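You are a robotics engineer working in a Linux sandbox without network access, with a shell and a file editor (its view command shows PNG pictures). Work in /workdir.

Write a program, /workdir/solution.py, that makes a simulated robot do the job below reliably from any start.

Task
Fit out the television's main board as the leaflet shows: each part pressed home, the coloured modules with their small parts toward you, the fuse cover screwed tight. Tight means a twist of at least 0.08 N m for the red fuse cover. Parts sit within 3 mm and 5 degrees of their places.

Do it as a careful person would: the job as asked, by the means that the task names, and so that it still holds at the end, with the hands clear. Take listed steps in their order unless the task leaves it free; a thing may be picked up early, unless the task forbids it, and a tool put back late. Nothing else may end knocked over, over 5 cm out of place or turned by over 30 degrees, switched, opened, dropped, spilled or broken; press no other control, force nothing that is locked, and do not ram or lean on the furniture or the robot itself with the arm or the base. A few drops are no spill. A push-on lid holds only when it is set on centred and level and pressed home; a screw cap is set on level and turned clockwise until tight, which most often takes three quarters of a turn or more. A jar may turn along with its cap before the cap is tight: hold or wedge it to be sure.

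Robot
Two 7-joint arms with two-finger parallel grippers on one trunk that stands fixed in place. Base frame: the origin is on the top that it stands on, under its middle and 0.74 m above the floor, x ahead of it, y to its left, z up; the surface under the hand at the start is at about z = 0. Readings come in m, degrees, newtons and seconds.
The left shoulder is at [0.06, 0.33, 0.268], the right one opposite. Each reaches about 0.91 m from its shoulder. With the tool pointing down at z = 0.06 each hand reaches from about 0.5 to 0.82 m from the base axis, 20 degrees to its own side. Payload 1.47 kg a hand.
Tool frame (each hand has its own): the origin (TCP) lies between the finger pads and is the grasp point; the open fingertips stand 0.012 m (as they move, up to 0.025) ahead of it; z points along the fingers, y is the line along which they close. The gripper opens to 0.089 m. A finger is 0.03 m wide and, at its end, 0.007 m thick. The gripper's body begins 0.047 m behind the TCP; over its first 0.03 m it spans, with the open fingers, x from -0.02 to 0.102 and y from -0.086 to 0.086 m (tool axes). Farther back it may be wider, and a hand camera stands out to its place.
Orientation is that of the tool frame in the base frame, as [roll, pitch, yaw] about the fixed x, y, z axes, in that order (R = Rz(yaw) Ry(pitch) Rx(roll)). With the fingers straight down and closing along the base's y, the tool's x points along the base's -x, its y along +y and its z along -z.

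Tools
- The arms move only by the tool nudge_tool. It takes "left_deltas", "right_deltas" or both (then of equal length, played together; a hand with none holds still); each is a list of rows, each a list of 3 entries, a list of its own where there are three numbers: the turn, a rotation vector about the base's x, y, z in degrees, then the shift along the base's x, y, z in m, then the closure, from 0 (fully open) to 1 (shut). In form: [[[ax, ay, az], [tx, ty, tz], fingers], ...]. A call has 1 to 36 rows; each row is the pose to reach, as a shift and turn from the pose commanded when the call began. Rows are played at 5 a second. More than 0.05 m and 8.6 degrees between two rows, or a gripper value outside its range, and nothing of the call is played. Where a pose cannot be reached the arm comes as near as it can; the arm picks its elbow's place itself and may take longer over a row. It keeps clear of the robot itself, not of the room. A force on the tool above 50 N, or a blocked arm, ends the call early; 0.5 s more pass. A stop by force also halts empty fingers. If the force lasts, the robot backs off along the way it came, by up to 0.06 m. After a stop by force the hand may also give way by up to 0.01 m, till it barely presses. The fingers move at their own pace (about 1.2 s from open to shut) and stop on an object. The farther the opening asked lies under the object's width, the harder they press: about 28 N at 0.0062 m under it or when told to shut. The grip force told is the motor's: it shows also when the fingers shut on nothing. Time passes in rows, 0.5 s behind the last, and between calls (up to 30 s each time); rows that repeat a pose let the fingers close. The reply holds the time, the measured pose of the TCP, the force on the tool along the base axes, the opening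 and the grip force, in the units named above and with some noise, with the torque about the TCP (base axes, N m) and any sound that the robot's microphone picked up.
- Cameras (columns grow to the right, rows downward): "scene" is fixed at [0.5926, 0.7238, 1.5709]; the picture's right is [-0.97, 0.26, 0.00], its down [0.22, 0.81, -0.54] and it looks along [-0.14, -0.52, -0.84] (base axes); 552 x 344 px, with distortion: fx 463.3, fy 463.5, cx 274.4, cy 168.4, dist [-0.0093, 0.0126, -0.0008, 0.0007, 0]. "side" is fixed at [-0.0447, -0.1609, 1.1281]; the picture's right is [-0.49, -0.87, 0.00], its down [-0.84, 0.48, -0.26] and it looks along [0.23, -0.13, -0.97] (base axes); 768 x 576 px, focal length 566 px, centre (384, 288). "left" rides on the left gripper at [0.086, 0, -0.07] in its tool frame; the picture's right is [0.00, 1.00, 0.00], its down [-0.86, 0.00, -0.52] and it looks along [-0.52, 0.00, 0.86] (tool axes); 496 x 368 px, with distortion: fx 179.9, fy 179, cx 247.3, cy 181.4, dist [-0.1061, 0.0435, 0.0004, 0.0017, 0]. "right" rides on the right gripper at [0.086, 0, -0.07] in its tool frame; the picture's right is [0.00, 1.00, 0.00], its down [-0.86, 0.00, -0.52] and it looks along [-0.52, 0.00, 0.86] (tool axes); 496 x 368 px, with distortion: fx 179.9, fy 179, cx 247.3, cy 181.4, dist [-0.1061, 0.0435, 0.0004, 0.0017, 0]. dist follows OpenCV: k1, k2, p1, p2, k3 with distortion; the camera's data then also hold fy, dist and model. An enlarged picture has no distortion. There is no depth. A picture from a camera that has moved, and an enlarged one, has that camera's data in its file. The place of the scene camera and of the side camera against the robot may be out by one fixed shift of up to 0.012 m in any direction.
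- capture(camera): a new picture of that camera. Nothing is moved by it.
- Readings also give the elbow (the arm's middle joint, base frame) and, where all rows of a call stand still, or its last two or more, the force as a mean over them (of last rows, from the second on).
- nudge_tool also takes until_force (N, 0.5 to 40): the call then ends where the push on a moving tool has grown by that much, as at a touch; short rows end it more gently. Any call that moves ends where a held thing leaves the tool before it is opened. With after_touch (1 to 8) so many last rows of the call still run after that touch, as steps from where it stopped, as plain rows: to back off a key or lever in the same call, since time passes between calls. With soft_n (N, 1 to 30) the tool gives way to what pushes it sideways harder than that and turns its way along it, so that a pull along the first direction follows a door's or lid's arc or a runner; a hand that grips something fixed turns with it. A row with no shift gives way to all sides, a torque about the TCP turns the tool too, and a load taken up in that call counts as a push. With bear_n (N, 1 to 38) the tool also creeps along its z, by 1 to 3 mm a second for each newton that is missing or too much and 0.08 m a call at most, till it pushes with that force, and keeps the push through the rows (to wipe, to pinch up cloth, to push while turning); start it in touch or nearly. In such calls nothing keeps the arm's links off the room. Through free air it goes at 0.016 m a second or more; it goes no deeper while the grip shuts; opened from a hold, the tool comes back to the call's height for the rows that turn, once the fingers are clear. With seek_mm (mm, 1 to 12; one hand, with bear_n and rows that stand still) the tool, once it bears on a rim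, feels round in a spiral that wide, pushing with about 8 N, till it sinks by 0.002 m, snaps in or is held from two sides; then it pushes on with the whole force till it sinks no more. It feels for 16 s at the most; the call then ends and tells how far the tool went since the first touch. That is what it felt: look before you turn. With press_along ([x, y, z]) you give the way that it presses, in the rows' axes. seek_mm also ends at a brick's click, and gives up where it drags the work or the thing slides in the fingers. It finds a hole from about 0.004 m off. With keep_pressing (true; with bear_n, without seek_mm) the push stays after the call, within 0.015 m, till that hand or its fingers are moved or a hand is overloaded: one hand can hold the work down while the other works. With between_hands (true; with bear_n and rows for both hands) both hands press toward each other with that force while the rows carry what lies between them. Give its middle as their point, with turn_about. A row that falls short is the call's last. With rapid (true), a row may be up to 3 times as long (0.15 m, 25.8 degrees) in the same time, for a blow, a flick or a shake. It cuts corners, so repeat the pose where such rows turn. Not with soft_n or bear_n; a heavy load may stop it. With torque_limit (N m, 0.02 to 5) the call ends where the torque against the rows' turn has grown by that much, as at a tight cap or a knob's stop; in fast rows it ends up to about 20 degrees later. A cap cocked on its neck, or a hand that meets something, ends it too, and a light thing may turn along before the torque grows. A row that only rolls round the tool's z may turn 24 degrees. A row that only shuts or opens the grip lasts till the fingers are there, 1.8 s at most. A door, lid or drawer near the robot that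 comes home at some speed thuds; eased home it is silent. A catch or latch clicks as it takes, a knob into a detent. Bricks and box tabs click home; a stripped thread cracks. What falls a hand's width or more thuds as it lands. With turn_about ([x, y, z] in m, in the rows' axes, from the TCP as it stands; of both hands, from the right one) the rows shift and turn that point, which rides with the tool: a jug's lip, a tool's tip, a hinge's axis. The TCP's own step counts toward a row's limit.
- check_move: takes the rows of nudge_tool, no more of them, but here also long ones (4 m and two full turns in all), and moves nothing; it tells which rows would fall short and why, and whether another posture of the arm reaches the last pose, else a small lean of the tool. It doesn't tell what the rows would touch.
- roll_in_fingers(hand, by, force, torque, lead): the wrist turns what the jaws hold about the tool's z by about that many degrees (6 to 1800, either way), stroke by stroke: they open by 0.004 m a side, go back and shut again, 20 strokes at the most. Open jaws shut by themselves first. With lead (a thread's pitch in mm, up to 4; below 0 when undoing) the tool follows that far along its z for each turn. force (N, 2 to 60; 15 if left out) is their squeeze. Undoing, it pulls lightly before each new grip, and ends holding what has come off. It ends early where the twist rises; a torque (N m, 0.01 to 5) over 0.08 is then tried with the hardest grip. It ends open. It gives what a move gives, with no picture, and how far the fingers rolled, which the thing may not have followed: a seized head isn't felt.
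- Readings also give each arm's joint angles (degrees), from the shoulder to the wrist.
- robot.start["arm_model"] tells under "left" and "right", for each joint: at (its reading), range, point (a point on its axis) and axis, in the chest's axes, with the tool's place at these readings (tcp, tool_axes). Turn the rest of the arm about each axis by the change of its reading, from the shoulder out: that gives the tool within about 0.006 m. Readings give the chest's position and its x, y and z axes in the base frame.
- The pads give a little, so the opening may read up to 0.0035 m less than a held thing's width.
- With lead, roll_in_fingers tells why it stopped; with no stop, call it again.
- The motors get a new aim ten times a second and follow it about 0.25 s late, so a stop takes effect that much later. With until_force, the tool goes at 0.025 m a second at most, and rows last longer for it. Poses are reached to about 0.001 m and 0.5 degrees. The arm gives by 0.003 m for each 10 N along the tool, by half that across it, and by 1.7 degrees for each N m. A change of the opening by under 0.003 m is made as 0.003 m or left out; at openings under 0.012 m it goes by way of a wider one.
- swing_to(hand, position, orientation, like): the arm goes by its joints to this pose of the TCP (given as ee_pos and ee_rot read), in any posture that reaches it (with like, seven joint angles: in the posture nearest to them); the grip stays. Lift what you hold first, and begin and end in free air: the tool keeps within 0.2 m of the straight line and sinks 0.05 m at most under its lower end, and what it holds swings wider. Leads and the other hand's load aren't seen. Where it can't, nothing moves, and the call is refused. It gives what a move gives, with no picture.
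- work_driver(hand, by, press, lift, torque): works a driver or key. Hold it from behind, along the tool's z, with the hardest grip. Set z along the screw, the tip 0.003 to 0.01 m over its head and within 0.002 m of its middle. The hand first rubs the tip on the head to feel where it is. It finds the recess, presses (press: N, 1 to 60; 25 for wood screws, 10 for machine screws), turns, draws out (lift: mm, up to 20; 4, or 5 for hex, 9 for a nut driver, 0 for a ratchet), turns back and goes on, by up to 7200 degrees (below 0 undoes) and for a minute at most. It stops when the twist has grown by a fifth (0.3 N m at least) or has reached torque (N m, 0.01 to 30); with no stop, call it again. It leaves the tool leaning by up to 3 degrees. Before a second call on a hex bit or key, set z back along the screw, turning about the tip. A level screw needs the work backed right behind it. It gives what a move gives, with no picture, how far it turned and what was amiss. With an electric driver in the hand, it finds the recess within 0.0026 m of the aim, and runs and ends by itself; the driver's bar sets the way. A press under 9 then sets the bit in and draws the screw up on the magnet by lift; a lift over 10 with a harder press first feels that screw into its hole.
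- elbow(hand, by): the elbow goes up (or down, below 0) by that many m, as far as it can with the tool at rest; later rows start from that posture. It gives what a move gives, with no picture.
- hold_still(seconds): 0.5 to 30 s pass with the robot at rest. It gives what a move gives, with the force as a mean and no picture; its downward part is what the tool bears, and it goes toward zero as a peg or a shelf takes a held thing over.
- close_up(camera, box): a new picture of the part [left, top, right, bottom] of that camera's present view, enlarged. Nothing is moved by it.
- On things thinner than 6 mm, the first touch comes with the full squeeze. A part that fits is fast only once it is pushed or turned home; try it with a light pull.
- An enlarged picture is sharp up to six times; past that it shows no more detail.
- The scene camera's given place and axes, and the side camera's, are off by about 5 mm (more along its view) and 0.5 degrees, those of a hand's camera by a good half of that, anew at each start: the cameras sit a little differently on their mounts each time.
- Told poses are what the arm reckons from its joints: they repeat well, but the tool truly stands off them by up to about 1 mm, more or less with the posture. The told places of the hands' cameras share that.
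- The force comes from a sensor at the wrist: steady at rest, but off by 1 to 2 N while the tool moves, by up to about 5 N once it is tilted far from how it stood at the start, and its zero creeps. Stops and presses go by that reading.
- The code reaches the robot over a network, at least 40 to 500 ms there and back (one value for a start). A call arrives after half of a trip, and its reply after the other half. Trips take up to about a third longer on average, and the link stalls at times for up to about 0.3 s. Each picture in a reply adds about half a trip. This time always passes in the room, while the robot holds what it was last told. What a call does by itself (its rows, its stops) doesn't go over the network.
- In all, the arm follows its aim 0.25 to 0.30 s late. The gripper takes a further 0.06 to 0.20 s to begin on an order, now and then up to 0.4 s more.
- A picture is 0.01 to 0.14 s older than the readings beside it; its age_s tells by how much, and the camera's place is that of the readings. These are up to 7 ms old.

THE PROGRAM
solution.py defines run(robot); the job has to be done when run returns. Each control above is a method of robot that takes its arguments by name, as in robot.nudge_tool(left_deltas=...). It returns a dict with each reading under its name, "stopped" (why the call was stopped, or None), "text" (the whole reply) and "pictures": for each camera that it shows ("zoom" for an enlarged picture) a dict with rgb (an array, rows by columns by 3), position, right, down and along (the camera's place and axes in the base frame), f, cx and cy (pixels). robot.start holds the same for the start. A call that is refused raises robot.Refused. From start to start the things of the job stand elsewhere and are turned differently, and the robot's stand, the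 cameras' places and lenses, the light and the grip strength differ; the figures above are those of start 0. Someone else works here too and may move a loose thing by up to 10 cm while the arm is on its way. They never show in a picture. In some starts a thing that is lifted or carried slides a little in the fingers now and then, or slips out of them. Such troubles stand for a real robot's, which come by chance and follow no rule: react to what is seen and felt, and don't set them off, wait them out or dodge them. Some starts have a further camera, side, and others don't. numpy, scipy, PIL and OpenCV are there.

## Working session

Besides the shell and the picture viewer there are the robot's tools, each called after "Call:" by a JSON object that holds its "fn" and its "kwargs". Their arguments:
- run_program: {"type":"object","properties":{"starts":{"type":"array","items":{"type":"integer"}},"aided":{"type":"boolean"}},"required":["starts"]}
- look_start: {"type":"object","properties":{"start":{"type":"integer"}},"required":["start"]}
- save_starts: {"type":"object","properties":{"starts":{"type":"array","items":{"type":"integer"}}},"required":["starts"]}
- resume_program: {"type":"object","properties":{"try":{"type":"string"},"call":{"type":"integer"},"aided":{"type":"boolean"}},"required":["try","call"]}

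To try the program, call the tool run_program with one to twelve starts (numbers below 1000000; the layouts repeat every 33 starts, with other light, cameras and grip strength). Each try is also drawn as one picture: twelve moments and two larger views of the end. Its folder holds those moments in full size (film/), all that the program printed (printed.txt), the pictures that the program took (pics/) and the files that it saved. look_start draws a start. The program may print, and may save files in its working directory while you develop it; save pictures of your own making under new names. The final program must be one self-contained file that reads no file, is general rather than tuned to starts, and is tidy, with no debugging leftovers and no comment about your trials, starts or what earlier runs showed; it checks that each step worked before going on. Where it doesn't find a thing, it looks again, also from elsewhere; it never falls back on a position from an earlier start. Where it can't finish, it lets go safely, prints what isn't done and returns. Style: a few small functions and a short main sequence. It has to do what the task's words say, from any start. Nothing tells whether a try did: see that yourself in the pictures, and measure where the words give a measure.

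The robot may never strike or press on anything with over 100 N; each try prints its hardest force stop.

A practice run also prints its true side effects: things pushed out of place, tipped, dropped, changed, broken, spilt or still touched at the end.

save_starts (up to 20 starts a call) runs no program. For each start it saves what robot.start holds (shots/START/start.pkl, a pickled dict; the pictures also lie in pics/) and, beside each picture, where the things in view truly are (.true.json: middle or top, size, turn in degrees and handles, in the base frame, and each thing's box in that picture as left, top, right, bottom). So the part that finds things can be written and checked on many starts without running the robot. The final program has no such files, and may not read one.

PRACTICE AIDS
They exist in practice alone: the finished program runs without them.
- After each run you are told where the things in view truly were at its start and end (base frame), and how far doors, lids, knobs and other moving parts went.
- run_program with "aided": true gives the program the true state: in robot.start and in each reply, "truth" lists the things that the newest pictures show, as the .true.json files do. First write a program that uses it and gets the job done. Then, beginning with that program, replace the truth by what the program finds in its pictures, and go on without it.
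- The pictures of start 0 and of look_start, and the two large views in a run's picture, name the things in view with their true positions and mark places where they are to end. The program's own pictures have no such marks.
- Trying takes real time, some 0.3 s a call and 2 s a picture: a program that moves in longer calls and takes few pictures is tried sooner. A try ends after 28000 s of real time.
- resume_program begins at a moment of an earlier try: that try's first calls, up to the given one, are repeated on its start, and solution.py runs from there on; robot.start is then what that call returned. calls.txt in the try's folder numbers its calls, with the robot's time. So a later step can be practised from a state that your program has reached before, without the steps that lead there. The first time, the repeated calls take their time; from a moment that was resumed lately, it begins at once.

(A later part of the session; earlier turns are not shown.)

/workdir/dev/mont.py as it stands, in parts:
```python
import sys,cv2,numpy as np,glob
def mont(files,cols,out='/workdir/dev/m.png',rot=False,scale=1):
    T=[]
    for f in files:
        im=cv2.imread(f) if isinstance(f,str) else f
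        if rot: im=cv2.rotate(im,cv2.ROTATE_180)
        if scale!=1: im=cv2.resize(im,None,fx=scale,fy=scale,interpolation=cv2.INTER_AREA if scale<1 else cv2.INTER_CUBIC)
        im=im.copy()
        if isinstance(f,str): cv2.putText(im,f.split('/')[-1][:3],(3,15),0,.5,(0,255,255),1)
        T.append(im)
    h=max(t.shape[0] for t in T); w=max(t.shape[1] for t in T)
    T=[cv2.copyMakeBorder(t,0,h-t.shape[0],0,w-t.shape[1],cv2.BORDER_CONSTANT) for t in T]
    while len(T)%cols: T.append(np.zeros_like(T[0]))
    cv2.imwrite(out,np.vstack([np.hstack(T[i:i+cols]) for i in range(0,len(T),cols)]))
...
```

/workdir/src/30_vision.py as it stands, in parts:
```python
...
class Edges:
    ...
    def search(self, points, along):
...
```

```bash
cd /workdir && sed -n 1600,2053p solution.py
```

```text
        costs[np.linalg.norm(places - spot, axis=1) < 70 * MM] = np.inf
        yield spot


class Planner:
    """Finds how to bring a part to its seat, by way of other rests on the bench where one grasp won't do.

    With some whim it strays from the best choices, so that a second attempt differs from the first.
    """

    def __init__(self, cell, part, seat, whim):
        kind = self.kind = part.kind
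        self.cell, self.start, self.whim = cell, part.pose, whim
        self.obstacles = {arm: cell.obstacles(arm, cell.hulls(but=part)) for arm in cell.arms}
        self.things = Obstacles(cell.fixtures() + cell.hulls(but=part), MAST)
        tools, widths, costs, directions, tight = grip_table(kind)
        upright, seated = lean_of(tools) < kind.lean, costs + np.inf
        seated[upright] = (lean_of(tools[upright]) / 22) ** 2 + np.min(
            [squeeze(self.things, T @ tools[upright], widths[upright], 2 * MM)[0] for T in seat @ kind.spins], 0)
        costs = costs + whim * RNG.random(len(costs))
        self.grips = [(tools, widths, costs + extra, directions) for extra in (seated, *tight)]
        spots = list(open_spots(cell, part, seat, whim))
        self.goals = [seat @ kind.spins, *(resting(kind, spots, rests, 30)
                                           for rests in (*stopover_rests(kind), [pose(axes=part.pose[:3, :3])]))]
        self.onwards, self.patience = {}, 0

    def onward(self, stop, stopovers):
        """The next move from one of the goals that leave so many stopovers, or None."""
        if (stop, stopovers) not in self.onwards:
            self.onwards[stop, stopovers] = self.move(self.goals[stopovers][stop], stopovers - 1, enough=1)
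        return self.onwards[stop, stopovers]

    def stance(self, arm, T, grasp, tight, opening, near):
        """How the arm comes down to the part's pose T from the posture near; None if it can't."""
        self.patience -= 1
        hand = hand_balls(opening)
        top = self.cell.aloft(T @ grasp.tool, hand_balls(opening, apply(inverse(grasp.tool), self.kind.corners[::3])))
        gap = self.obstacles[arm].hand_gaps([top], hand)[0]
        if gap > 4 * MM and not arm.shuns(top) and not arm.shuns(T @ grasp.tool):
            reach = reachable(arm.side, [top, T @ grasp.tool], hand, self.obstacles[arm], near)
            return reach and Stance(tight + reach[0] + 150 * max(0, SAFE - gap), reach[1], opening, T)

    def delivery(self, arm, grasp, near, stopovers):
        """The best stance to end a carry with, or None."""
        if self.patience < 0:
            return None
        goals = self.goals[stopovers]
        tools = goals @ grasp.tool
        level = np.flatnonzero(np.abs(tools[:, 2, 1]) < 0.3)
        widths = np.full(len(level), grasp.width)
        tight, openings = squeeze(self.things, tools[level], widths, leeway_for(self.kind, stopovers))
        tight += 0.6 * level / len(goals) * (stopovers > 0)
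        stances = []
        for k in np.argsort(tight)[:min(60, np.isfinite(tight).sum())]:
            stance = self.stance(arm, goals[level[k]], grasp, tight[k], openings[k], near)
            if stance and (stopovers != 2 or self.onward(level[k], 2)):
                stances.append((stance, level[k]))
            if len(stances) >= (12, 10, 2, 6)[stopovers]:
                break
        stances.sort(key=lambda option: option[0].cost)
        return next((stance for stance, stop in stances if stopovers != 1 or self.onward(stop, 1)), None)

    def move(self, start, stopovers, enough):
        """The best move from the pose start after which the part has to be taken anew so many times, or None."""
        if self.patience < 0:
            return None
        table = self.grips[stopovers] if stopovers < ASIDE else [np.array(c) for c in zip(*pinches(self.kind, start))]
        tools, widths, costs, directions = (column[np.isfinite(table[2])] for column in table)
        poses = start @ tools
        tight, openings = squeeze(self.things, poses, widths, leeway_for(self.kind, stopovers))
        costs = costs + tight + (lean_of(poses) / 70) ** 2 + 2 * poses[:, 2, 1] ** 2
        order = np.argsort(costs + self.whim * RNG.random(len(costs)))[:np.isfinite(tight).sum()]
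        order = order[np.sort(np.unique(directions[order], return_index=True)[1])]
        takes = []
        for k, arm in itertools.product(order, self.cell.arms):
            grasp = Grasp(tools[k], widths[k])
            if len(takes) < 8 and (stance := self.stance(arm, start, grasp, costs[k], openings[k], arm.joints)):
                takes.append((stance, arm, grasp))
        takes.sort(key=lambda option: option[0].cost)
        moves = (Move(arm, grasp, stance, put, stopovers) for stance, arm, grasp in takes
                 if (put := self.delivery(arm, grasp, stance.joints, stopovers)))
        return min(itertools.islice(moves, enough), key=lambda move: move.take.cost + move.put.cost, default=None)

    def first_move(self, options=(0, 1, 2, ASIDE)):
        for stopovers in options:
            self.patience = PATIENCE
            if move := self.move(self.start, stopovers, enough=(4, 2, 1, 2)[stopovers]):
                return move
        return None

    def move_on(self, arm, options=(0, 1, 2, ASIDE)):
        """Where the arm should bring the part that it holds already."""
        for stopovers in options:
            self.patience = PATIENCE
            if stopovers or lean_of(arm.grasp.tool) < self.kind.lean + 8:
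                if put := self.delivery(arm, arm.grasp, arm.joints, stopovers):
                    return Move(arm, arm.grasp, None, put, stopovers)
        return None


# ---------------------------------------------------------------- carrying a part

GIVE = 0.3 * MM         # how far the arm gives for each newton
SLIDES = lattice((0, 4, -4), (0, 5, -5), (0, 7, -7))[1:]        # mm along the tool's x and z, degrees about its y


def sight_of(cell, arm, part):
    return Sight(cell.view(arm, around(part.middle, part.kind.radius + 18 * MM)), cell.bodies(part))


def verify(part, sights):
    """Correct the part's pose by the sights on the way down to it; the last one has to show it still there."""
    kind = part.kind
    near, far = (align(kind.solids, part.pose, sights, spread(shift, [1.5, 1.5, 3]), reaches)
                 for shift, reaches in (([2, 2, 1], (2.5, 1.2, 0.8)), (3, (5, 2.5, 1.2, 0.8))))
    T, support = far if far[1] > near[1] + 0.1 else near
    if support < BARELY_SEEN or not colours_agree(kind, T, sights[-1:]):
        raise Setback(f"the {kind.name} isn't where it was")
    part.pose = unspun(kind, T, part.pose)


def take(cell, part, move):
    """Go to the part, make sure that it is still there, and grip it."""
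    arm, kind, grasp = move.arm, part.kind, move.grasp
    roomy = cell.obstacles(arm, []).hand_gaps([tool_pose(arm.side, move.take.joints)], OPEN_HAND)[0] > SAFE
    cell.approach(arm, move.take.joints, WIDEST if roomy else move.take.opening)
    from_above = sight_of(cell, arm, part)
    fingers = apply(part.pose @ grasp.tool, finger_balls(WIDEST)[:, :3])
    height = apply(part.pose, kind.corners)[:, 2].max() - fingers[:, 2].min() + 15 * MM
    arm.set_opening(move.take.opening)
    arm.feel_way(backed_off(part.pose @ grasp.tool, height))
    verify(part, [from_above, sight_of(cell, arm, part)])
    arm.feel_way(part.pose @ grasp.tool)
    tool = centred(inverse(part.pose) @ arm.tcp, grasp.tool)
    arm.set_opening(0)
    firm = -4.5 * MM < arm.opening - grasp.width < 1.5 * MM
    if not firm and not (move.stopovers == ASIDE and arm.opening > kind.half.min()):
        arm.set_opening(move.take.opening)
        raise Setback(f"the fingers didn't close well on the {kind.name}")
    arm.part, arm.grasp = part, Grasp(tool, grasp.width if firm else arm.opening)


def centred(tool, planned):
    """The grasp once the fingers have squared the part up between them."""
    step = step_between(planned, tool)
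    closing = planned[:3, 1]
    return displaced(planned, np.r_[step[:3] - closing * (step[:3] @ closing), closing * (step[3:] @ closing)])


def lift(cell, arm):
    """Raise the part to cruising height, first drawing it from a wall or from under the board's edge if need be."""
    hand = arm.hand()
    eaves = Obstacles([(FRAME[:1] + WALLS, cell.board), (STAND, np.eye(4)), (LEAFLET, cell.leaflet)], MAST)

    def room(T):
        return eaves.hand_gaps([raised(T, height) for height in COLUMN[1:]], hand).min()

    if room(arm.tcp) < 3 * MM:
        shifts = [pose(20 * MM * turn(Z, heading)[:3, 0] + 1 * MM * Z) for heading in range(0, 360, 30)]
        arm.feel_way(max((shift @ arm.tcp for shift in shifts), key=room), force=12)
    cell.rise(arm, until_force=25)


def check_hold(cell, arm):
    """See how the part sits in the fingers, since it may have slid; tells whether that was plain to see."""
    part, kind, axes = arm.part, arm.part.kind, arm.tcp[:3, :3]
    part.pose = expected = arm.tcp @ inverse(arm.grasp.tool)
    sights, pivot = [sight_of(cell, arm, part)], arm.tcp[:3, 3] + 15 * MM * axes[:, 2] - expected[:3, 3]

    def rate(start, odds, leeway=([3, 0.4, 3], [0.4, 6, 0.4]), reaches=(3, 1.5, 0.8, 0.5)):
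        T, support = align(kind.solids, start, sights, spread(*leeway, axes, pivot), reaches)
        slide = np.linalg.norm(apply(T, kind.corners) - apply(expected, kind.corners), axis=1).mean()
        return support + odds - 0.01 * slide / MM, T

    coloured = climb(kind.skin, expected[None], sights, spread([4, 0, 4], [0, 8, 0], axes), keeps=(1,) * 7)[0]
    slid = [displaced(expected, spread([x, 0, z], [0, tip, 0], axes, pivot).sum(1)) for x, z, tip in SLIDES]
    options = [rate(expected, 0.06, ([0.6, 0.4, 0.6], [0.4, 1.5, 0.4]), (1.5, 0.8, 0.5)), rate(expected, 0),
               rate(coloured, 0), *(rate(T, -0.045) for T in slid)]
    rating, T = max(options, key=lambda option: option[0])
    part.pose = unspun(kind, T, expected)
    arm.grasp = Grasp(inverse(part.pose) @ arm.tcp, arm.grasp.width)
    return rating > BARELY_SEEN + 0.1


def touch_down(arm, floor, pace):
    """Go down till something is felt, to the height floor at most; returns the force as it read before."""
    rest = arm.force
    arm.slide(raised(arm.tcp, floor - arm.tcp[2, 3]), pace, until_force=2.5)
    arm.shift(0 * Z)
    return rest


def let_go(cell, arm, opening, rest):
    """Take the push off, open the fingers and lift the hand away."""
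    arm.shift(Z * max(0, arm.force[2] - rest[2] - 1) * GIVE)
    part, arm.part = arm.part, None
    part.pose = arm.tcp @ inverse(arm.grasp.tool)
    arm.set_opening(opening)
    cell.rise(arm)


def set_down(cell, arm, put):
    """Carry the part to a place on the bench and leave it there."""
    cell.travel(arm, put.joints)
    doubt = 0 if check_hold(cell, arm) else arm.part.kind.radius
    tool = put.pose @ arm.grasp.tool
    arm.feel_way(cell.aloft(tool, arm.hand(), laden=True))
    arm.feel_way(raised(tool, 5 * MM + doubt))
    let_go(cell, arm, put.opening, touch_down(arm, tool[2, 3] - 7 * MM, 1 * MM))


# ---------------------------------------------------------------- making a part fast

FITTED = np.array([3 * MM, 3 * MM, 5])      # how far a part may be from its seat: across, in height and in degrees
# Where to feel for a socket, along the fingers' faces and across them; a part's place is surer across them.
FEELERS = np.array(sorted(lattice(range(-3, 4), range(-2, 3)), key=lambda at: np.hypot(at[0], 2.1 * at[1]))) * 1.1 * MM


def socket_sight(cell, arm, seat):
    sight = Sight(cell.view(arm, around(seat[:3, 3] + 8 * MM * Z, 70 * MM)), cell.bodies(arm.part))
    sight.add([(arm.part.kind.solids, arm.tcp @ inverse(arm.grasp.tool))])
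    return sight


def line_up(cell, arm, seat, sights):
    """Bring the part just over its socket; returns the tool's pose once the part is home."""
    kind = arm.part.kind
    height = (kind.mouth - kind.seat) * MM
    arm.feel_way(raised(seat @ arm.grasp.tool, height + 14 * MM))
    check_hold(cell, arm)
    sights, pivot = [*sights, socket_sight(cell, arm, seat)], seat[:3, 3] - cell.board[:3, 3]
    board, support = max((align(BOARD, cell.board, sights, spread(shift, 0.15, pivot=pivot), reaches)
                          for shift, reaches in ((1.2, (2, 1, 0.6)), (2.5, (4, 2, 1, 0.6)))), key=lambda fit: fit[1])
    if support < BARELY_SEEN:
        raise Setback(f"the socket for the {kind.name} isn't to be seen")
    home = pose(apply(board @ inverse(cell.board), seat[:3, 3]), seat[:3, :3]) @ arm.grasp.tool
    arm.feel_way(raised(home, height + 4 * MM))
    return home


def press(arm, rest, floor, force, rim=np.inf):
    """Push on in small steps, yielding sideways, till a snap, that force or the height floor; then take the push off.

    A part that stands fast above the height rim has missed its socket, and isn't forced.
    """
    start, ordered, touch = arm.tcp[:3, 3], np.zeros(3), arm.tcp[2, 3]
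    while not arm.snapped and (push := arm.force[2] - rest[2]) < force and arm.tcp[2, 3] > floor:
        if push < 4:
            touch = arm.tcp[2, 3]
        if push > max(6, 0.37 * force) and arm.tcp[2, 3] > max(rim, touch - 1 * MM):
            break
        step = (0.25 * MM * (arm.force - rest) + 0.6 * (start - arm.tcp[:3, 3])) * [1, 1, 0] - 2 * MM * Z
        arm.shift(step)
        ordered += step
        if arm.stopped:
            return
    arm.shift(arm.tcp[:3, 3] - start - ordered)


def push_in(arm, home, offsets, gently):
    """Press the part down at each offset in turn till it enters its socket; returns the force as it reads at rest."""
    kind = arm.part.kind
    floor, inside = home[2, 3] - 3 * MM, home[2, 3] + kind.entry * MM
    for offset in offsets @ [np.cross(home[:3, 1], Z), home[:3, 1] * [1, 1, 0], Z]:
        arm.slide(pose(offset + (arm.tcp[2, 3] - home[2, 3]) * Z) @ home)
        rest = touch_down(arm, floor, 2 * MM)
        press(arm, rest, floor, kind.push, inside if gently else np.inf)
        if arm.snapped or arm.tcp[2, 3] < inside:
            break
        arm.shift(4 * MM * Z)
    return rest


def insert(cell, arm, put):
    """Carry the part to its socket and make it fast there, or leave it standing there to be pressed or screwed home."""
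    part, kind = arm.part, arm.part.kind
    cell.travel(arm, put.joints)
    sights, arm.snapped = [socket_sight(cell, arm, put.pose)], False
    for attempt, feelers in enumerate((11, 1, 23, 5)):
        home = line_up(cell, arm, put.pose, sights)
        rest = push_in(arm, home, FEELERS[:feelers], gently=attempt % 2 == 0 or not kind.snaps)
        done = arm.tcp[2, 3] < home[2, 3] + kind.entry * MM
        if kind.snaps:
            done = arm.snapped or done and attempt >= (3 if kind in MODULES.values() else 1)
        if done:
            let_go(cell, arm, put.opening, rest)
            part.pose = put.pose
            part.home = arm.snapped if kind.snaps else kind is not COVER and looks_seated(cell, arm, part)
            return
        cell.rise(arm, until_force=25)
    raise Setback(f"the {kind.name} doesn't go in")


def misfit(kind, T, seat):
    """How far a pose is from the seat: across and in height, and in degrees."""
    T = unspun(kind, T, seat)
    step = min((step_between(way, T) for way in seat @ kind.spins), key=lambda step: step[3:] @ step[3:])
    return np.array([np.linalg.norm(step[:2]), abs(step[2]), np.degrees(np.linalg.norm(step[3:]))])


def looks_seated(cell, arm, part):
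    """Whether the hand's camera, from where it is, sees the part in its place rather than perched on a rim."""
    kind, sights = part.kind, [sight_of(cell, arm, part)]
    starts = [part.pose, *(raised(part.pose, 3 * MM) @ turn(axis, 6) for axis in (X, -X, Y, -Y))]
    (T, support), *perched = (align(kind.solids, T, sights, spread([1, 1, 2], 2), (2.5, 1.2, 0.8)) for T in starts)
    return (support > max(BARELY_SEEN, *(other - 0.2 for _, other in perched))
            and colours_agree(kind, T, sights) and (misfit(kind, T, part.pose) < FITTED).all())


def press_with_fingertips(cell, part, seat):
    """Press home a part that stands in its socket; tells whether it went all the way."""
    hand, top, options = hand_balls(0.0), apply(seat, 2 * part.kind.middle) + tip_ahead(0) * Z, []
    for arm, yaw in itertools.product(cell.arms, range(0, 360, 30)):
        T, obstacles = pose(top) @ turn(Z, yaw) @ DOWN, cell.obstacles(arm, cell.hulls(but=part))
        if obstacles.hand_gaps([T], hand)[0] > 2 * MM:
            if reach := reachable(arm.side, [cell.aloft(T, hand), T], hand, obstacles, arm.joints):
                options.append((*reach, arm, T))
    if not options:
        return False
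    _, joints, arm, T = min(options, key=lambda option: option[0])
    cell.approach(arm, joints, 0)
    arm.feel_way(raised(T, part.pose[2, 3] - seat[2, 3] + 6 * MM))
    arm.snapped = False
    press(arm, touch_down(arm, top[2] - 3 * MM, 2 * MM), top[2] - 3 * MM, part.kind.push + 3)
    down = arm.snapped or abs(arm.tcp[2, 3] - top[2]) < 2 * MM
    cell.rise(arm)
    return down


def tighten(cell, part, seat):
    """Screw down the cover that stands on its holder; tells whether it came tight in its place."""
    part.pose = raised(seat, part.pose[2, 3] - seat[2, 3])
    if not (move := Planner(cell, part, seat, 0).first_move([0])):
        raise Setback(f"the {part.kind.name} can't be got at")
    take(cell, part, move)
    arm = move.arm
    arm.part, part.pose = None, seat
    with suppress(Setback):
        for _ in range(3):
            arm.call("roll_in_fingers", hand=arm.side, by=1500, force=20, torque=0.14, lead=2)
            if arm.stopped:
                break
    tight = "torque asked for" in (arm.stopped or "")
    arm.set_opening(move.take.opening)
    cell.rise(arm)
    return tight and looks_seated(cell, arm, part)


# ---------------------------------------------------------------- the job

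def deliver(cell, part, move, seat, whim):
    """Bring the held part where the move ends, or else somewhere safe; the hand is empty afterwards."""
    arm = move.arm
    for attempt in range(1, 6):
        try:
            lift(cell, arm)
            return (set_down if move.stopovers else insert)(cell, arm, move.put)
        except Setback:
            if not arm.part:
                raise
            move = Planner(cell, part, seat, whim + attempt).move_on(arm, (0, 1, 2, ASIDE)[attempt // 2:]) or move
    let_go(cell, arm, arm.opening + 8 * MM, touch_down(arm, 0, 5 * MM))
    raise Setback(f"the {part.kind.name} can't be brought anywhere")


def carry(cell, part, move, seat, whim):
    """Make the move, unless there is no way to the part; if it goes wrong, the part's place is no longer known."""
    try:
        take(cell, part, move)
        deliver(cell, part, move, seat, whim)
    except NoWay:
        pass
    except Setback:
        cell.forget(part)
        raise


def make_room(cell, part, seat, whim):
    """Put aside a loose neighbour that hems the part in."""
    for other in sorted(cell.loose(), key=lambda other: np.linalg.norm(other.middle - part.middle))[1:4]:
        if np.linalg.norm(other.middle - part.middle) < 0.13:
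            other = confirm(cell, other)
            if move := Planner(cell, other, seat, whim).first_move([ASIDE]):
                carry(cell, other, move, seat, whim)
                return confirm(cell, other)
    raise Setback(f"the {part.kind.name} can't be got at")


def fetch(cell, kind, seat, whim):
    """Bring a part of that kind home, in as many moves as it takes."""
    part = min(cell.loose(kind), key=lambda part: np.linalg.norm(part.middle - seat[:3, 3]) + 0.3 * whim * RNG.random())
    play, pressed = [4 * MM, (kind.mouth - kind.seat + 1.5) * MM, 10 if kind.snaps else 4], False
    for _ in range(8):
        part = confirm(cell, part)
        in_socket = (misfit(kind, part.pose, seat) < play).all()
        if in_socket and kind is COVER:
            part.home = tighten(cell, part, seat)
        elif in_socket and not pressed:
            pressed, part.home = True, press_with_fingertips(cell, part, seat)
        elif move := Planner(cell, part, seat, whim).first_move():
            carry(cell, part, move, seat, whim)
        else:
            make_room(cell, part, seat, whim)
        if part.home:
            part.pose = seat
            return
    raise Setback(f"the {kind.name} won't stay where it is put")


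def install(cell, kind, seat):
    """Do one step of the leaflet; after a setback, look round afresh and try again."""
    troubles = []
    while len(troubles) < 24 and sum(isinstance(trouble, NotFound) for trouble in troubles) < 4:
        if len(troubles) % 8 == 0:
            for arm in cell.arms:
                arm.barred.clear()
        try:
            if troubles or not cell.loose(kind):
                survey(cell, kind, seat)
            return fetch(cell, kind, seat, whim=0.3 * min(10, len(troubles)))
        except Setback as setback:
            troubles.append(setback)
    raise troubles[-1]


def get_bearings(cell):
    for _ in range(3):
        try:
            locate_bench(cell)
            leaflet = inverse(cell.board) @ cell.leaflet
            boards = [calibrate(cell, arm) for arm in cell.arms]
            cell.board = displaced(boards[0], step_between(*boards) / 2)
            cell.leaflet = cell.board @ leaflet
            for arm, board in zip(cell.arms, boards):
                arm.offset += (cell.board - board)[:3, 3]
            return
        except Setback as setback:
            trouble = setback
    raise trouble


def run(robot):
    cell, steps = Cell(robot), list(STEPS)
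    try:
        get_bearings(cell)
        while steps:
            kind, at = steps[0]
            install(cell, kind, cell.board @ pose(np.r_[at, kind.seat] * MM))
            steps.pop(0)
    except Setback as setback:
        print(f"Stopped: {setback}. Not fitted: {', '.join(kind.name for kind, _ in steps)}.")
    for arm in cell.arms:
        with suppress(Setback):
            cell.park(arm)
```

Call:
{"fn": "run_program", "kwargs": {"starts": [478,479,480,481,482,483,484,485], "aided": false}}

```text
start 478: the program ran to its end; ended at 2655 s after 1693 calls; force stops 0; side effects: none; picture: runs/034_start478/film.png
truly, at the start (base frame, m): long fuse middle [0.287, -0.325, 0.022], turned -90.0 degrees; copper shield can middle [0.464, 0.287, 0.027], turned 130.0 degrees; copper shield can middle [0.554, 0.453, 0.027], turned 49.0 degrees; red plug-in module middle [0.347, 0.342, 0.032], turned -90.0 degrees; yellow plug-in module middle [0.287, 0.428, 0.032], turned -90.0 degrees; blue plug-in module middle [0.407, 0.428, 0.032], turned -90.0 degrees; green plug-in module middle [0.407, 0.342, 0.032], turned -90.0 degrees; white plug-in module middle [0.347, 0.428, 0.032], turned -90.0 degrees; tuner module middle [0.15, 0.227, 0.009], turned -138.0 degrees; orange relay middle [0.501, 0.009, 0.009], turned -157.0 degrees; orange relay middle [0.204, 0.065, 0.009], turned 124.0 degrees; flyback transformer middle [0.529, -0.155, 0.016], turned 35.0 degrees; power transformer middle [0.188, -0.351, 0.018], turned 166.0 degrees; smoothing capacitor middle [0.501, 0.145, 0.012], turned -55.0 degrees; smoothing capacitor middle [0.636, -0.253, 0.012], turned -176.0 degrees; heat sink middle [0.46, -0.246, 0.009], turned -123.0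 degrees
truly, at the end (base frame, m): long fuse middle [0.294, 0.015, 0.046], turned -58.0 degrees; copper shield can middle [0.365, 0.105, 0.055], turned 90.0 degrees; copper shield can middle [0.365, 0.182, 0.055], turned 90.0 degrees; red plug-in module middle [0.432, 0.185, 0.054], turned -91.0 degrees; yellow plug-in module middle [0.432, 0.118, 0.054], turned -90.0 degrees; blue plug-in module middle [0.432, 0.051, 0.054], turned -91.0 degrees; green plug-in module middle [0.365, 0.182, 0.054], turned -90.0 degrees; white plug-in module middle [0.365, 0.105, 0.054], turned -90.0 degrees; tuner module middle [0.294, 0.18, 0.053], turned 90.0 degrees; orange relay middle [0.294, 0.068, 0.047], turned -90.0 degrees; orange relay middle [0.294, 0.115, 0.047], turned -90.0 degrees; flyback transformer middle [0.432, -0.068, 0.059], turned 90.0 degrees; power transformer middle [0.294, -0.058, 0.052], turned 90.0 degrees; smoothing capacitor middle [0.365, -0.018, 0.049], turned 49.0 degrees; smoothing capacitor middle [0.365, -0.07, 0.049], turned 20.0 degrees; heat sink middle [0.432, -0.01, 0.045], turned 90.0 degrees

start 479: the program ran to its end; ended at 2981 s after 1747 calls; force stops 0; side effects: none; picture: runs/034_start479/film.png
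truly, at the start (base frame, m): long fuse middle [0.287, -0.325, 0.022], turned -90.0 degrees; copper shield can middle [0.5, 0.169, 0.027], turned 44.0 degrees; copper shield can middle [0.603, 0.306, 0.027], turned 145.0 degrees; red plug-in module middle [0.347, 0.342, 0.032], turned -90.0 degrees; yellow plug-in module middle [0.287, 0.428, 0.032], turned -90.0 degrees; blue plug-in module middle [0.407, 0.428, 0.032], turned -90.0 degrees; green plug-in module middle [0.407, 0.342, 0.032], turned -90.0 degrees; white plug-in module middle [0.347, 0.428, 0.032], turned -90.0 degrees; tuner module middle [0.149, 0.214, 0.009], turned -77.0 degrees; orange relay middle [0.487, 0.092, 0.009], turned -97.0 degrees; orange relay middle [0.493, -0.235, 0.009], turned -95.0 degrees; flyback transformer middle [0.188, -0.049, 0.016], turned -81.0 degrees; power transformer middle [0.131, -0.134, 0.018], turned 1.0 degrees; smoothing capacitor middle [0.413, -0.167, 0.012], turned -24.0 degrees; smoothing capacitor middle [0.381, -0.437, 0.012], turned -73.0 degrees; heat sink middle [0.296, -0.415, 0.009], turned -176.0 degrees
truly, at the end (base frame, m): copper shield can middle [0.365, 0.105, 0.055], turned 90.0 degrees; copper shield can middle [0.365, 0.182, 0.055], turned 90.0 degrees; red plug-in module middle [0.432, 0.185, 0.054], turned -90.0 degrees; yellow plug-in module middle [0.432, 0.118, 0.054], turned -90.0 degrees; blue plug-in module middle [0.432, 0.051, 0.054], turned -90.0 degrees; green plug-in module middle [0.365, 0.182, 0.054], turned -90.0 degrees; white plug-in module middle [0.365, 0.105, 0.054], turned -90.0 degrees; tuner module middle [0.294, 0.18, 0.053], turned -90.0 degrees; orange relay middle [0.294, 0.115, 0.047], turned 90.0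 degrees; orange relay middle [0.294, 0.068, 0.047], turned -90.0 degrees; flyback transformer middle [0.432, -0.068, 0.059], turned -89.0 degrees; power transformer middle [0.294, -0.058, 0.052], turned -90.0 degrees; smoothing capacitor middle [0.365, -0.018, 0.049], turned -150.0 degrees; smoothing capacitor middle [0.365, -0.07, 0.049], turned 61.0 degrees; heat sink middle [0.365, 0.038, 0.045], turned 90.0 degrees; heat sink middle [0.432, -0.01, 0.045], turned -90.0 degrees

start 480: the program ran to its end; ended at 2700 s after 1620 calls; force stops 0; side effects: none; picture: runs/034_start480/film.png
truly, at the start (base frame, m): long fuse middle [0.287, -0.325, 0.022], turned -90.0 degrees; copper shield can middle [0.642, 0.372, 0.027], turned -135.0 degrees; copper shield can middle [0.507, 0.315, 0.027], turned 15.0 degrees; red plug-in module middle [0.347, 0.342, 0.032], turned -90.0 degrees; yellow plug-in module middle [0.287, 0.428, 0.032], turned -90.0 degrees; blue plug-in module middle [0.407, 0.428, 0.032], turned -90.0 degrees; green plug-in module middle [0.407, 0.342, 0.032], turned -90.0 degrees; white plug-in module middle [0.347, 0.428, 0.032], turned -90.0 degrees; tuner module middle [0.432, 0.269, 0.009], turned -174.0 degrees; orange relay middle [0.488, 0.035, 0.009], turned 65.0 degrees; orange relay middle [0.44, -0.22, 0.009], turned 91.0 degrees; flyback transformer middle [0.143, -0.005, 0.016], turned -46.0 degrees; power transformer middle [0.654, -0.218, 0.018], turned 37.0 degrees; smoothing capacitor middle [0.498, -0.126, 0.012], turned 148.0 degrees; smoothing capacitor middle [0.238, -0.307, 0.012], turned 136.0 degrees; heat sink middle [0.484, 0.163, 0.009], turned -83.0 degrees
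truly, at the end (base frame, m): long fuse middle [0.294, 0.015, 0.046], turned -29.0 degrees; copper shield can middle [0.365, 0.182, 0.055], turned -90.0 degrees; copper shield can middle [0.365, 0.105, 0.055], turned 90.0 degrees; red plug-in module middle [0.432, 0.185, 0.054], turned -90.0 degrees; yellow plug-in module middle [0.432, 0.118, 0.054], turned -89.0 degrees; blue plug-in module middle [0.432, 0.051, 0.054], turned -90.0 degrees; green plug-in module middle [0.365, 0.182, 0.054], turned -90.0 degrees; white plug-in module middle [0.365, 0.105, 0.054], turned -90.0 degrees; tuner module middle [0.294, 0.18, 0.053], turned -90.0 degrees; orange relay middle [0.294, 0.115, 0.047], turned -90.0 degrees; orange relay middle [0.294, 0.068, 0.047], turned 90.0 degrees; flyback transformer middle [0.432, -0.068, 0.059], turned -90.0 degrees; power transformer middle [0.294, -0.058, 0.052], turned 90.0 degrees; smoothing capacitor middle [0.365, -0.018, 0.049], turned -120.0 degrees; smoothing capacitor middle [0.365, -0.07, 0.049], turned -60.0 degrees; heat sink middle [0.432, -0.01, 0.045], turned 90.0 degrees

start 481: the program ran to its end; ended at 3314 s after 1796 calls; force stops 0; side effects: none; picture: runs/034_start481/film.png
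truly, at the start (base frame, m): long fuse middle [0.287, -0.325, 0.022], turned -90.0 degrees; copper shield can middle [0.304, 0.508, 0.027], turned 41.0 degrees; copper shield can middle [0.201, 0.359, 0.027], turned 173.0 degrees; red plug-in module middle [0.347, 0.342, 0.032], turned -90.0 degrees; yellow plug-in module middle [0.287, 0.428, 0.032], turned -90.0 degrees; blue plug-in module middle [0.407, 0.428, 0.032], turned -90.0 degrees; green plug-in module middle [0.407, 0.342, 0.032], turned -90.0 degrees; white plug-in module middle [0.347, 0.428, 0.032], turned -90.0 degrees; tuner module middle [0.623, 0.425, 0.009], turned 163.0 degrees; orange relay middle [0.218, 0.14, 0.009], turned 30.0 degrees; orange relay middle [0.495, -0.269, 0.009], turned 10.0 degrees; flyback transformer middle [0.114, -0.117, 0.016], turned 59.0 degrees; power transformer middle [0.163, -0.258, 0.018], turned 66.0 degrees; smoothing capacitor middle [0.277, -0.146, 0.012], turned -164.0 degrees; smoothing capacitor middle [0.49, 0.076, 0.012], turned -157.0 degrees; heat sink middle [0.526, -0.152, 0.009], turned -175.0 degrees
truly, at the end (base frame, m): copper shield can middle [0.365, 0.182, 0.055], turned -90.0 degrees; copper shield can middle [0.365, 0.105, 0.055], turned 90.0 degrees; red plug-in module middle [0.432, 0.185, 0.054], turned -90.0 degrees; yellow plug-in module middle [0.432, 0.118, 0.054], turned -90.0 degrees; blue plug-in module middle [0.432, 0.051, 0.054], turned -90.0 degrees; green plug-in module middle [0.365, 0.182, 0.054], turned -90.0 degrees; white plug-in module middle [0.365, 0.105, 0.054], turned -91.0 degrees; tuner module middle [0.294, 0.18, 0.053], turned -91.0 degrees; orange relay middle [0.294, 0.115, 0.047], turned -90.0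 degrees; orange relay middle [0.294, 0.068, 0.047], turned 90.0 degrees; flyback transformer middle [0.432, -0.068, 0.059], turned -90.0 degrees; power transformer middle [0.294, -0.058, 0.052], turned -90.0 degrees; smoothing capacitor middle [0.365, -0.018, 0.049], turned -149.0 degrees; smoothing capacitor middle [0.365, -0.07, 0.049], turned -120.0 degrees; heat sink middle [0.432, -0.01, 0.045], turned 90.0 degrees; heat sink middle [0.365, 0.038, 0.045], turned 91.0 degrees

start 482: the program ran to its end; ended at 2577 s after 1637 calls; force stops 0; side effects: none; picture: runs/034_start482/film.png
truly, at the start (base frame, m): copper shield can middle [0.534, 0.465, 0.027], turned -22.0 degrees; copper shield can middle [0.504, 0.392, 0.027], turned -30.0 degrees; red plug-in module middle [0.347, 0.342, 0.032], turned -90.0 degrees; yellow plug-in module middle [0.287, 0.428, 0.032], turned -90.0 degrees; blue plug-in module middle [0.407, 0.428, 0.032], turned -90.0 degrees; green plug-in module middle [0.407, 0.342, 0.032], turned -90.0 degrees; white plug-in module middle [0.347, 0.428, 0.032], turned -90.0 degrees; tuner module middle [0.21, 0.145, 0.009], turned 112.0 degrees; orange relay middle [0.194, -0.095, 0.009], turned 22.0 degrees; orange relay middle [0.155, 0.028, 0.009], turned -81.0 degrees; flyback transformer middle [0.422, -0.293, 0.016], turned 122.0 degrees; power transformer middle [0.228, -0.45, 0.018], turned -135.0 degrees; smoothing capacitor middle [0.35, -0.406, 0.012], turned 44.0 degrees; smoothing capacitor middle [0.352, -0.162, 0.012], turned 83.0 degrees; heat sink middle [0.493, -0.218, 0.009], turned -47.0 degrees; heat sink middle [0.181, -0.26, 0.009], turned -121.0 degrees
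truly, at the end (base frame, m): copper shield can middle [0.365, 0.182, 0.055], turned -90.0 degrees; copper shield can middle [0.365, 0.105, 0.055], turned 90.0 degrees; red plug-in module middle [0.432, 0.185, 0.054], turned -90.0 degrees; yellow plug-in module middle [0.432, 0.118, 0.054], turned -90.0 degrees; blue plug-in module middle [0.433, 0.051, 0.054], turned -90.0 degrees; green plug-in module middle [0.365, 0.182, 0.054], turned -90.0 degrees; white plug-in module middle [0.365, 0.105, 0.054], turned -90.0 degrees; tuner module middle [0.294, 0.18, 0.053], turned 90.0 degrees; orange relay middle [0.294, 0.068, 0.047], turned -90.0 degrees; orange relay middle [0.294, 0.115, 0.047], turned 90.0 degrees; flyback transformer middle [0.432, -0.068, 0.059], turned 90.0 degrees; power transformer middle [0.294, -0.058, 0.052], turned 90.0 degrees; smoothing capacitor middle [0.365, -0.07, 0.049], turned 39.0 degrees; smoothing capacitor middle [0.365, -0.018, 0.049], turned 33.0 degrees; heat sink middle [0.432, -0.01, 0.045], turned 90.0 degrees; heat sink middle [0.365, 0.038, 0.045], turned 90.0 degrees

start 483: the program ran to its end; ended at 2973 s after 1614 calls; force stops 0; side effects: none; picture: runs/034_start483/film.png
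truly, at the start (base frame, m): copper shield can middle [0.519, -0.146, 0.027], turned 98.0 degrees; copper shield can middle [0.484, -0.037, 0.027], turned 167.0 degrees; red plug-in module middle [0.347, 0.042, 0.032], turned -90.0 degrees; yellow plug-in module middle [0.287, 0.128, 0.032], turned -90.0 degrees; blue plug-in module middle [0.407, 0.128, 0.032], turned -90.0 degrees; green plug-in module middle [0.407, 0.042, 0.032], turned -90.0 degrees; white plug-in module middle [0.347, 0.128, 0.032], turned -90.0 degrees; tuner module middle [0.273, -0.011, 0.014], turned -42.0 degrees; orange relay middle [0.234, -0.734, 0.009], turned -143.0 degrees; orange relay middle [0.142, -0.471, 0.009], turned 166.0 degrees; flyback transformer middle [0.49, -0.302, 0.016], turned -177.0 degrees; power transformer middle [0.461, -0.588, 0.018], turned -131.0 degrees; smoothing capacitor middle [0.382, -0.671, 0.012], turned -73.0 degrees; smoothing capacitor middle [0.516, -0.461, 0.012], turned 175.0 degrees; heat sink middle [0.529, -0.38, 0.009], turned -166.0 degrees; heat sink middle [0.132, -0.584, 0.009], turned -51.0 degrees
truly, at the end (base frame, m): copper shield can middle [0.365, -0.195, 0.055], turned 90.0 degrees; copper shield can middle [0.365, -0.118, 0.055], turned 90.0 degrees; red plug-in module middle [0.432, -0.115, 0.054], turned -90.0 degrees; yellow plug-in module middle [0.432, -0.182, 0.054], turned -90.0 degrees; blue plug-in module middle [0.432, -0.249, 0.054], turned -90.0 degrees; green plug-in module middle [0.365, -0.118, 0.054], turned -90.0 degrees; white plug-in module middle [0.365, -0.195, 0.054], turned -91.0 degrees; tuner module middle [0.294, -0.12, 0.053], turned -89.0 degrees; orange relay middle [0.294, -0.232, 0.047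], turned 90.0 degrees; orange relay middle [0.294, -0.185, 0.047], turned -90.0 degrees; flyback transformer middle [0.432, -0.368, 0.059], turned 90.0 degrees; power transformer middle [0.294, -0.358, 0.052], turned -90.0 degrees; smoothing capacitor middle [0.365, -0.37, 0.049], turned -61.0 degrees; smoothing capacitor middle [0.365, -0.318, 0.049], turned -30.0 degrees; heat sink middle [0.432, -0.31, 0.045], turned 90.0 degrees; heat sink middle [0.365, -0.262, 0.045], turned -90.0 degrees

start 484: the program ran to its end; ended at 3000 s after 1789 calls; force stops 0; side effects: none; picture: runs/034_start484/film.png
truly, at the start (base frame, m): long fuse middle [0.237, -0.475, 0.022], turned -90.0 degrees; copper shield can middle [0.413, 0.305, 0.027], turned 64.0 degrees; copper shield can middle [0.178, 0.193, 0.027], turned -28.0 degrees; red plug-in module middle [0.297, 0.192, 0.032], turned -90.0 degrees; yellow plug-in module middle [0.237, 0.278, 0.032], turned -90.0 degrees; blue plug-in module middle [0.357, 0.278, 0.032], turned -90.0 degrees; green plug-in module middle [0.357, 0.192, 0.032], turned -90.0 degrees; white plug-in module middle [0.297, 0.278, 0.032], turned -90.0 degrees; tuner module middle [0.466, -0.012, 0.009], turned 141.0 degrees; orange relay middle [0.182, 0.009, 0.009], turned -139.0 degrees; orange relay middle [0.131, -0.457, 0.009], turned -71.0 degrees; flyback transformer middle [0.407, -0.43, 0.016], turned -102.0 degrees; power transformer middle [0.553, -0.461, 0.018], turned 91.0 degrees; smoothing capacitor middle [0.246, -0.297, 0.012], turned 77.0 degrees; smoothing capacitor middle [0.447, -0.104, 0.012], turned 22.0 degrees; heat sink middle [0.497, -0.384, 0.009], turned -115.0 degrees
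truly, at the end (base frame, m): copper shield can middle [0.315, 0.032, 0.055], turned 90.0 degrees; copper shield can middle [0.315, -0.045, 0.055], turned -90.0 degrees; red plug-in module middle [0.382, 0.035, 0.054], turned -90.0 degrees; yellow plug-in module middle [0.382, -0.032, 0.054], turned -90.0 degrees; blue plug-in module middle [0.382, -0.099, 0.054], turned -90.0 degrees; green plug-in module middle [0.315, 0.032, 0.054], turned -90.0 degrees; white plug-in module middle [0.315, -0.045, 0.054], turned -90.0 degrees; tuner module middle [0.245, 0.03, 0.053], turned 90.0 degrees; orange relay middle [0.244, -0.035, 0.047], turned -90.0 degrees; orange relay middle [0.244, -0.082, 0.047], turned 90.0 degrees; flyback transformer middle [0.382, -0.218, 0.059], turned 90.0 degrees; power transformer middle [0.245, -0.208, 0.052], turned -90.0 degrees; smoothing capacitor middle [0.315, -0.22, 0.049], turned 61.0 degrees; smoothing capacitor middle [0.315, -0.168, 0.049], turned 60.0 degrees; heat sink middle [0.382, -0.16, 0.045], turned 90.0 degrees; heat sink middle [0.315, -0.112, 0.045], turned 90.0 degrees

start 485: the program ran to its end; ended at 2838 s after 1665 calls; force stops 0; side effects: none; picture: runs/034_start485/film.png
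truly, at the start (base frame, m): long fuse middle [0.287, -0.425, 0.022], turned -90.0 degrees; copper shield can middle [0.56, 0.312, 0.027], turned -121.0 degrees; copper shield can middle [0.462, 0.268, 0.027], turned -126.0 degrees; red plug-in module middle [0.347, 0.242, 0.032], turned -90.0 degrees; yellow plug-in module middle [0.287, 0.328, 0.032], turned -90.0 degrees; blue plug-in module middle [0.407, 0.328, 0.032], turned -90.0 degrees; green plug-in module middle [0.407, 0.242, 0.032], turned -90.0 degrees; white plug-in module middle [0.347, 0.328, 0.032], turned -90.0 degrees; tuner module middle [0.649, 0.345, 0.009], turned 62.0 degrees; orange relay middle [0.506, -0.391, 0.009], turned 94.0 degrees; orange relay middle [0.185, -0.076, 0.009], turned 139.0 degrees; flyback transformer middle [0.509, -0.041, 0.016], turned 43.0 degrees; power transformer middle [0.412, -0.265, 0.018], turned 97.0 degrees; smoothing capacitor middle [0.509, -0.461, 0.012], turned -157.0 degrees; smoothing capacitor middle [0.461, -0.339, 0.012], turned 12.0 degrees; heat sink middle [0.504, -0.144, 0.009], turned 116.0 degrees
truly, at the end (base frame, m): long fuse middle [0.294, -0.085, 0.046], turned -30.0 degrees; copper shield can middle [0.365, 0.082, 0.055], turned -90.0 degrees; copper shield can middle [0.365, 0.005, 0.055], turned -90.0 degrees; red plug-in module middle [0.432, 0.085, 0.054], turned -90.0 degrees; yellow plug-in module middle [0.432, 0.018, 0.054], turned -90.0 degrees; blue plug-in module middle [0.431, -0.049, 0.055], turned -90.0 degrees; green plug-in module middle [0.365, 0.082, 0.054], turned -90.0 degrees; white plug-in module middle [0.365, 0.005, 0.054], turned -90.0 degrees; tuner module middle [0.294, 0.08, 0.053], turned 90.0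 degrees; orange relay middle [0.294, -0.032, 0.047], turned -90.0 degrees; orange relay middle [0.294, 0.015, 0.047], turned -90.0 degrees; flyback transformer middle [0.432, -0.168, 0.059], turned 90.0 degrees; power transformer middle [0.294, -0.158, 0.052], turned -90.0 degrees; smoothing capacitor middle [0.365, -0.17, 0.049], turned 75.0 degrees; smoothing capacitor middle [0.365, -0.118, 0.049], turned 12.0 degrees; heat sink middle [0.432, -0.11, 0.045], turned -90.0 degrees
```

```bash
cd /workdir && md5sum solution.py && cp solution.py dev/final_034.py && for d in runs/034_*; do echo "$d: printed=$(wc -c < $d/printed.txt)"; done; ls runs/034_start478 runs/034_start478/film; head -20 runs/034_start478/calls.txt; grep -n roll runs/034_start478/calls.txt
```

```text
507d1905c322119893168ff5c94bcf42  solution.py
runs/034_start478: printed=0
runs/034_start479: printed=0
runs/034_start480: printed=0
runs/034_start481: printed=0
runs/034_start482: printed=0
runs/034_start483: printed=0
runs/034_start484: printed=0
runs/034_start485: printed=0
runs/034_start478:
calls.txt
film
film.png
pics
printed.txt
solution.py

runs/034_start478/film:
00_0s.png
01_78s.png
02_128s.png
03_252s.png
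04_479s.png
05_658s.png
06_900s.png
07_1109s.png
08_1513s.png
09_2076s.png
10_2302s.png
11_2655s.png
1 2.4 s swing_to
2 4.7 s swing_to
3 6.9 s swing_to
4 9.0 s swing_to
5 9.1 s close_up
6 10.5 s swing_to
7 10.6 s close_up
8 12.2 s swing_to
9 13.0 s swing_to
10 13.1 s close_up
11 14.5 s swing_to
12 14.6 s close_up
13 20.8 s swing_to
14 22.9 s swing_to
15 23.7 s nudge_tool
16 23.8 s close_up
17 27.2 s swing_to
18 28.0 s nudge_tool
19 28.0 s close_up
20 32.6 s swing_to
1563:1563 2432.3 s roll_in_fingers
1564:1564 2454.9 s roll_in_fingers
```

View /workdir/runs/034_start478/film.png

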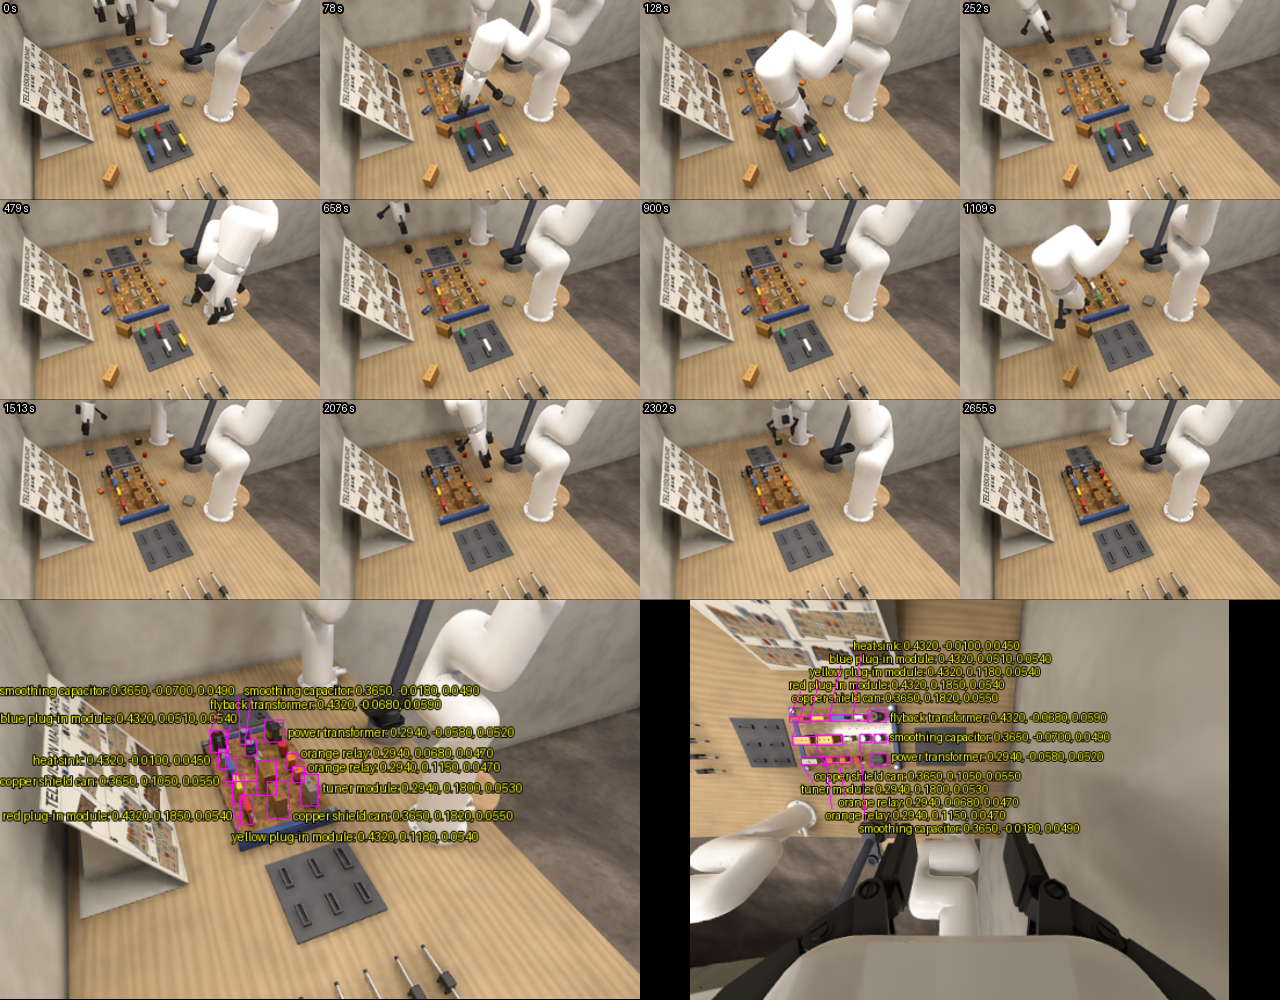

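```bash
cd /workdir && ls runs/034_start478/pics | tail -12; cat dev/t72.py; for d in runs/034_*; do echo $d $(grep -c roll $d/calls.txt) $(grep roll $d/calls.txt | tail -1); done
```

```text
956_zoom.json
956_zoom.png
963_zoom.json
963_zoom.png
969_zoom.json
969_zoom.png
972_zoom.json
972_zoom.png
984_zoom.json
984_zoom.png
998_zoom.json
998_zoom.png
# t72.py run:call ...: the zoom pictures of those calls -> dev/m.png
from core import *
import glob
ims=[]
for a in sys.argv[1:]:
    run,c=a.split(':'); f=open(glob.glob(f'runs/*_start{run}/rec.pkl')[-1],'rb')
    for n in range(int(c)+1): name,kw,r=pickle.load(f)
    im=cv2.imdecode(r['pictures']['zoom']['rgb'],1)[...,::-1].copy(); im=cv2.resize(im,(320,int(320*im.shape[0]/im.shape[1]))); cv2.putText(im,a,(4,16),0,.6,(0,255,255),1); ims.append(im)
mont(ims,4)
runs/034_start478 2 1564 2454.9 s roll_in_fingers
runs/034_start479 2 1625 2771.2 s roll_in_fingers
runs/034_start480 2 1531 2558.6 s roll_in_fingers
runs/034_start481 2 1703 3149.8 s roll_in_fingers
runs/034_start482 2 1500 2369.3 s roll_in_fingers
runs/034_start483 1 1529 2824.8 s roll_in_fingers
runs/034_start484 2 1655 2786.1 s roll_in_fingers
runs/034_start485 2 1548 2632.8 s roll_in_fingers
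```

```bash
cd /workdir && cat > dev/ends.py <<'E'
# ends.py NNN: for each run of a batch, the picture after the cover was screwed, and the end of the film -> dev/m.png
import sys, glob, re, cv2, numpy as np
rows=[]
for d in sorted(glob.glob(f'/workdir/runs/{sys.argv[1]}_*')):
    calls=[l.split() for l in open(d+'/calls.txt')]
    last=max(int(c[0]) for c in calls if 'roll_in_fingers' in c)
    zs=sorted(int(re.search(r'/(\d+)_zoom.png',p).group(1)) for p in glob.glob(d+'/pics/*_zoom.png'))
    a=next(z for z in zs if z>last)
    for z in (a,zs[-1]):
        im=cv2.resize(cv2.imread(f'{d}/pics/{z:03d}_zoom.png'),(330,270)); cv2.putText(im,f'{d[-3:]}:{z}',(4,18),0,.6,(255,255,0),2); rows.append(im)
while len(rows)%4: rows.append(rows[0]*0)
cv2.imwrite('/workdir/dev/m.png',np.vstack([np.hstack(rows[i:i+4]) for i in range(0,len(rows),4)]))
E
python3 dev/ends.py 034
```

```text
(no output)
```

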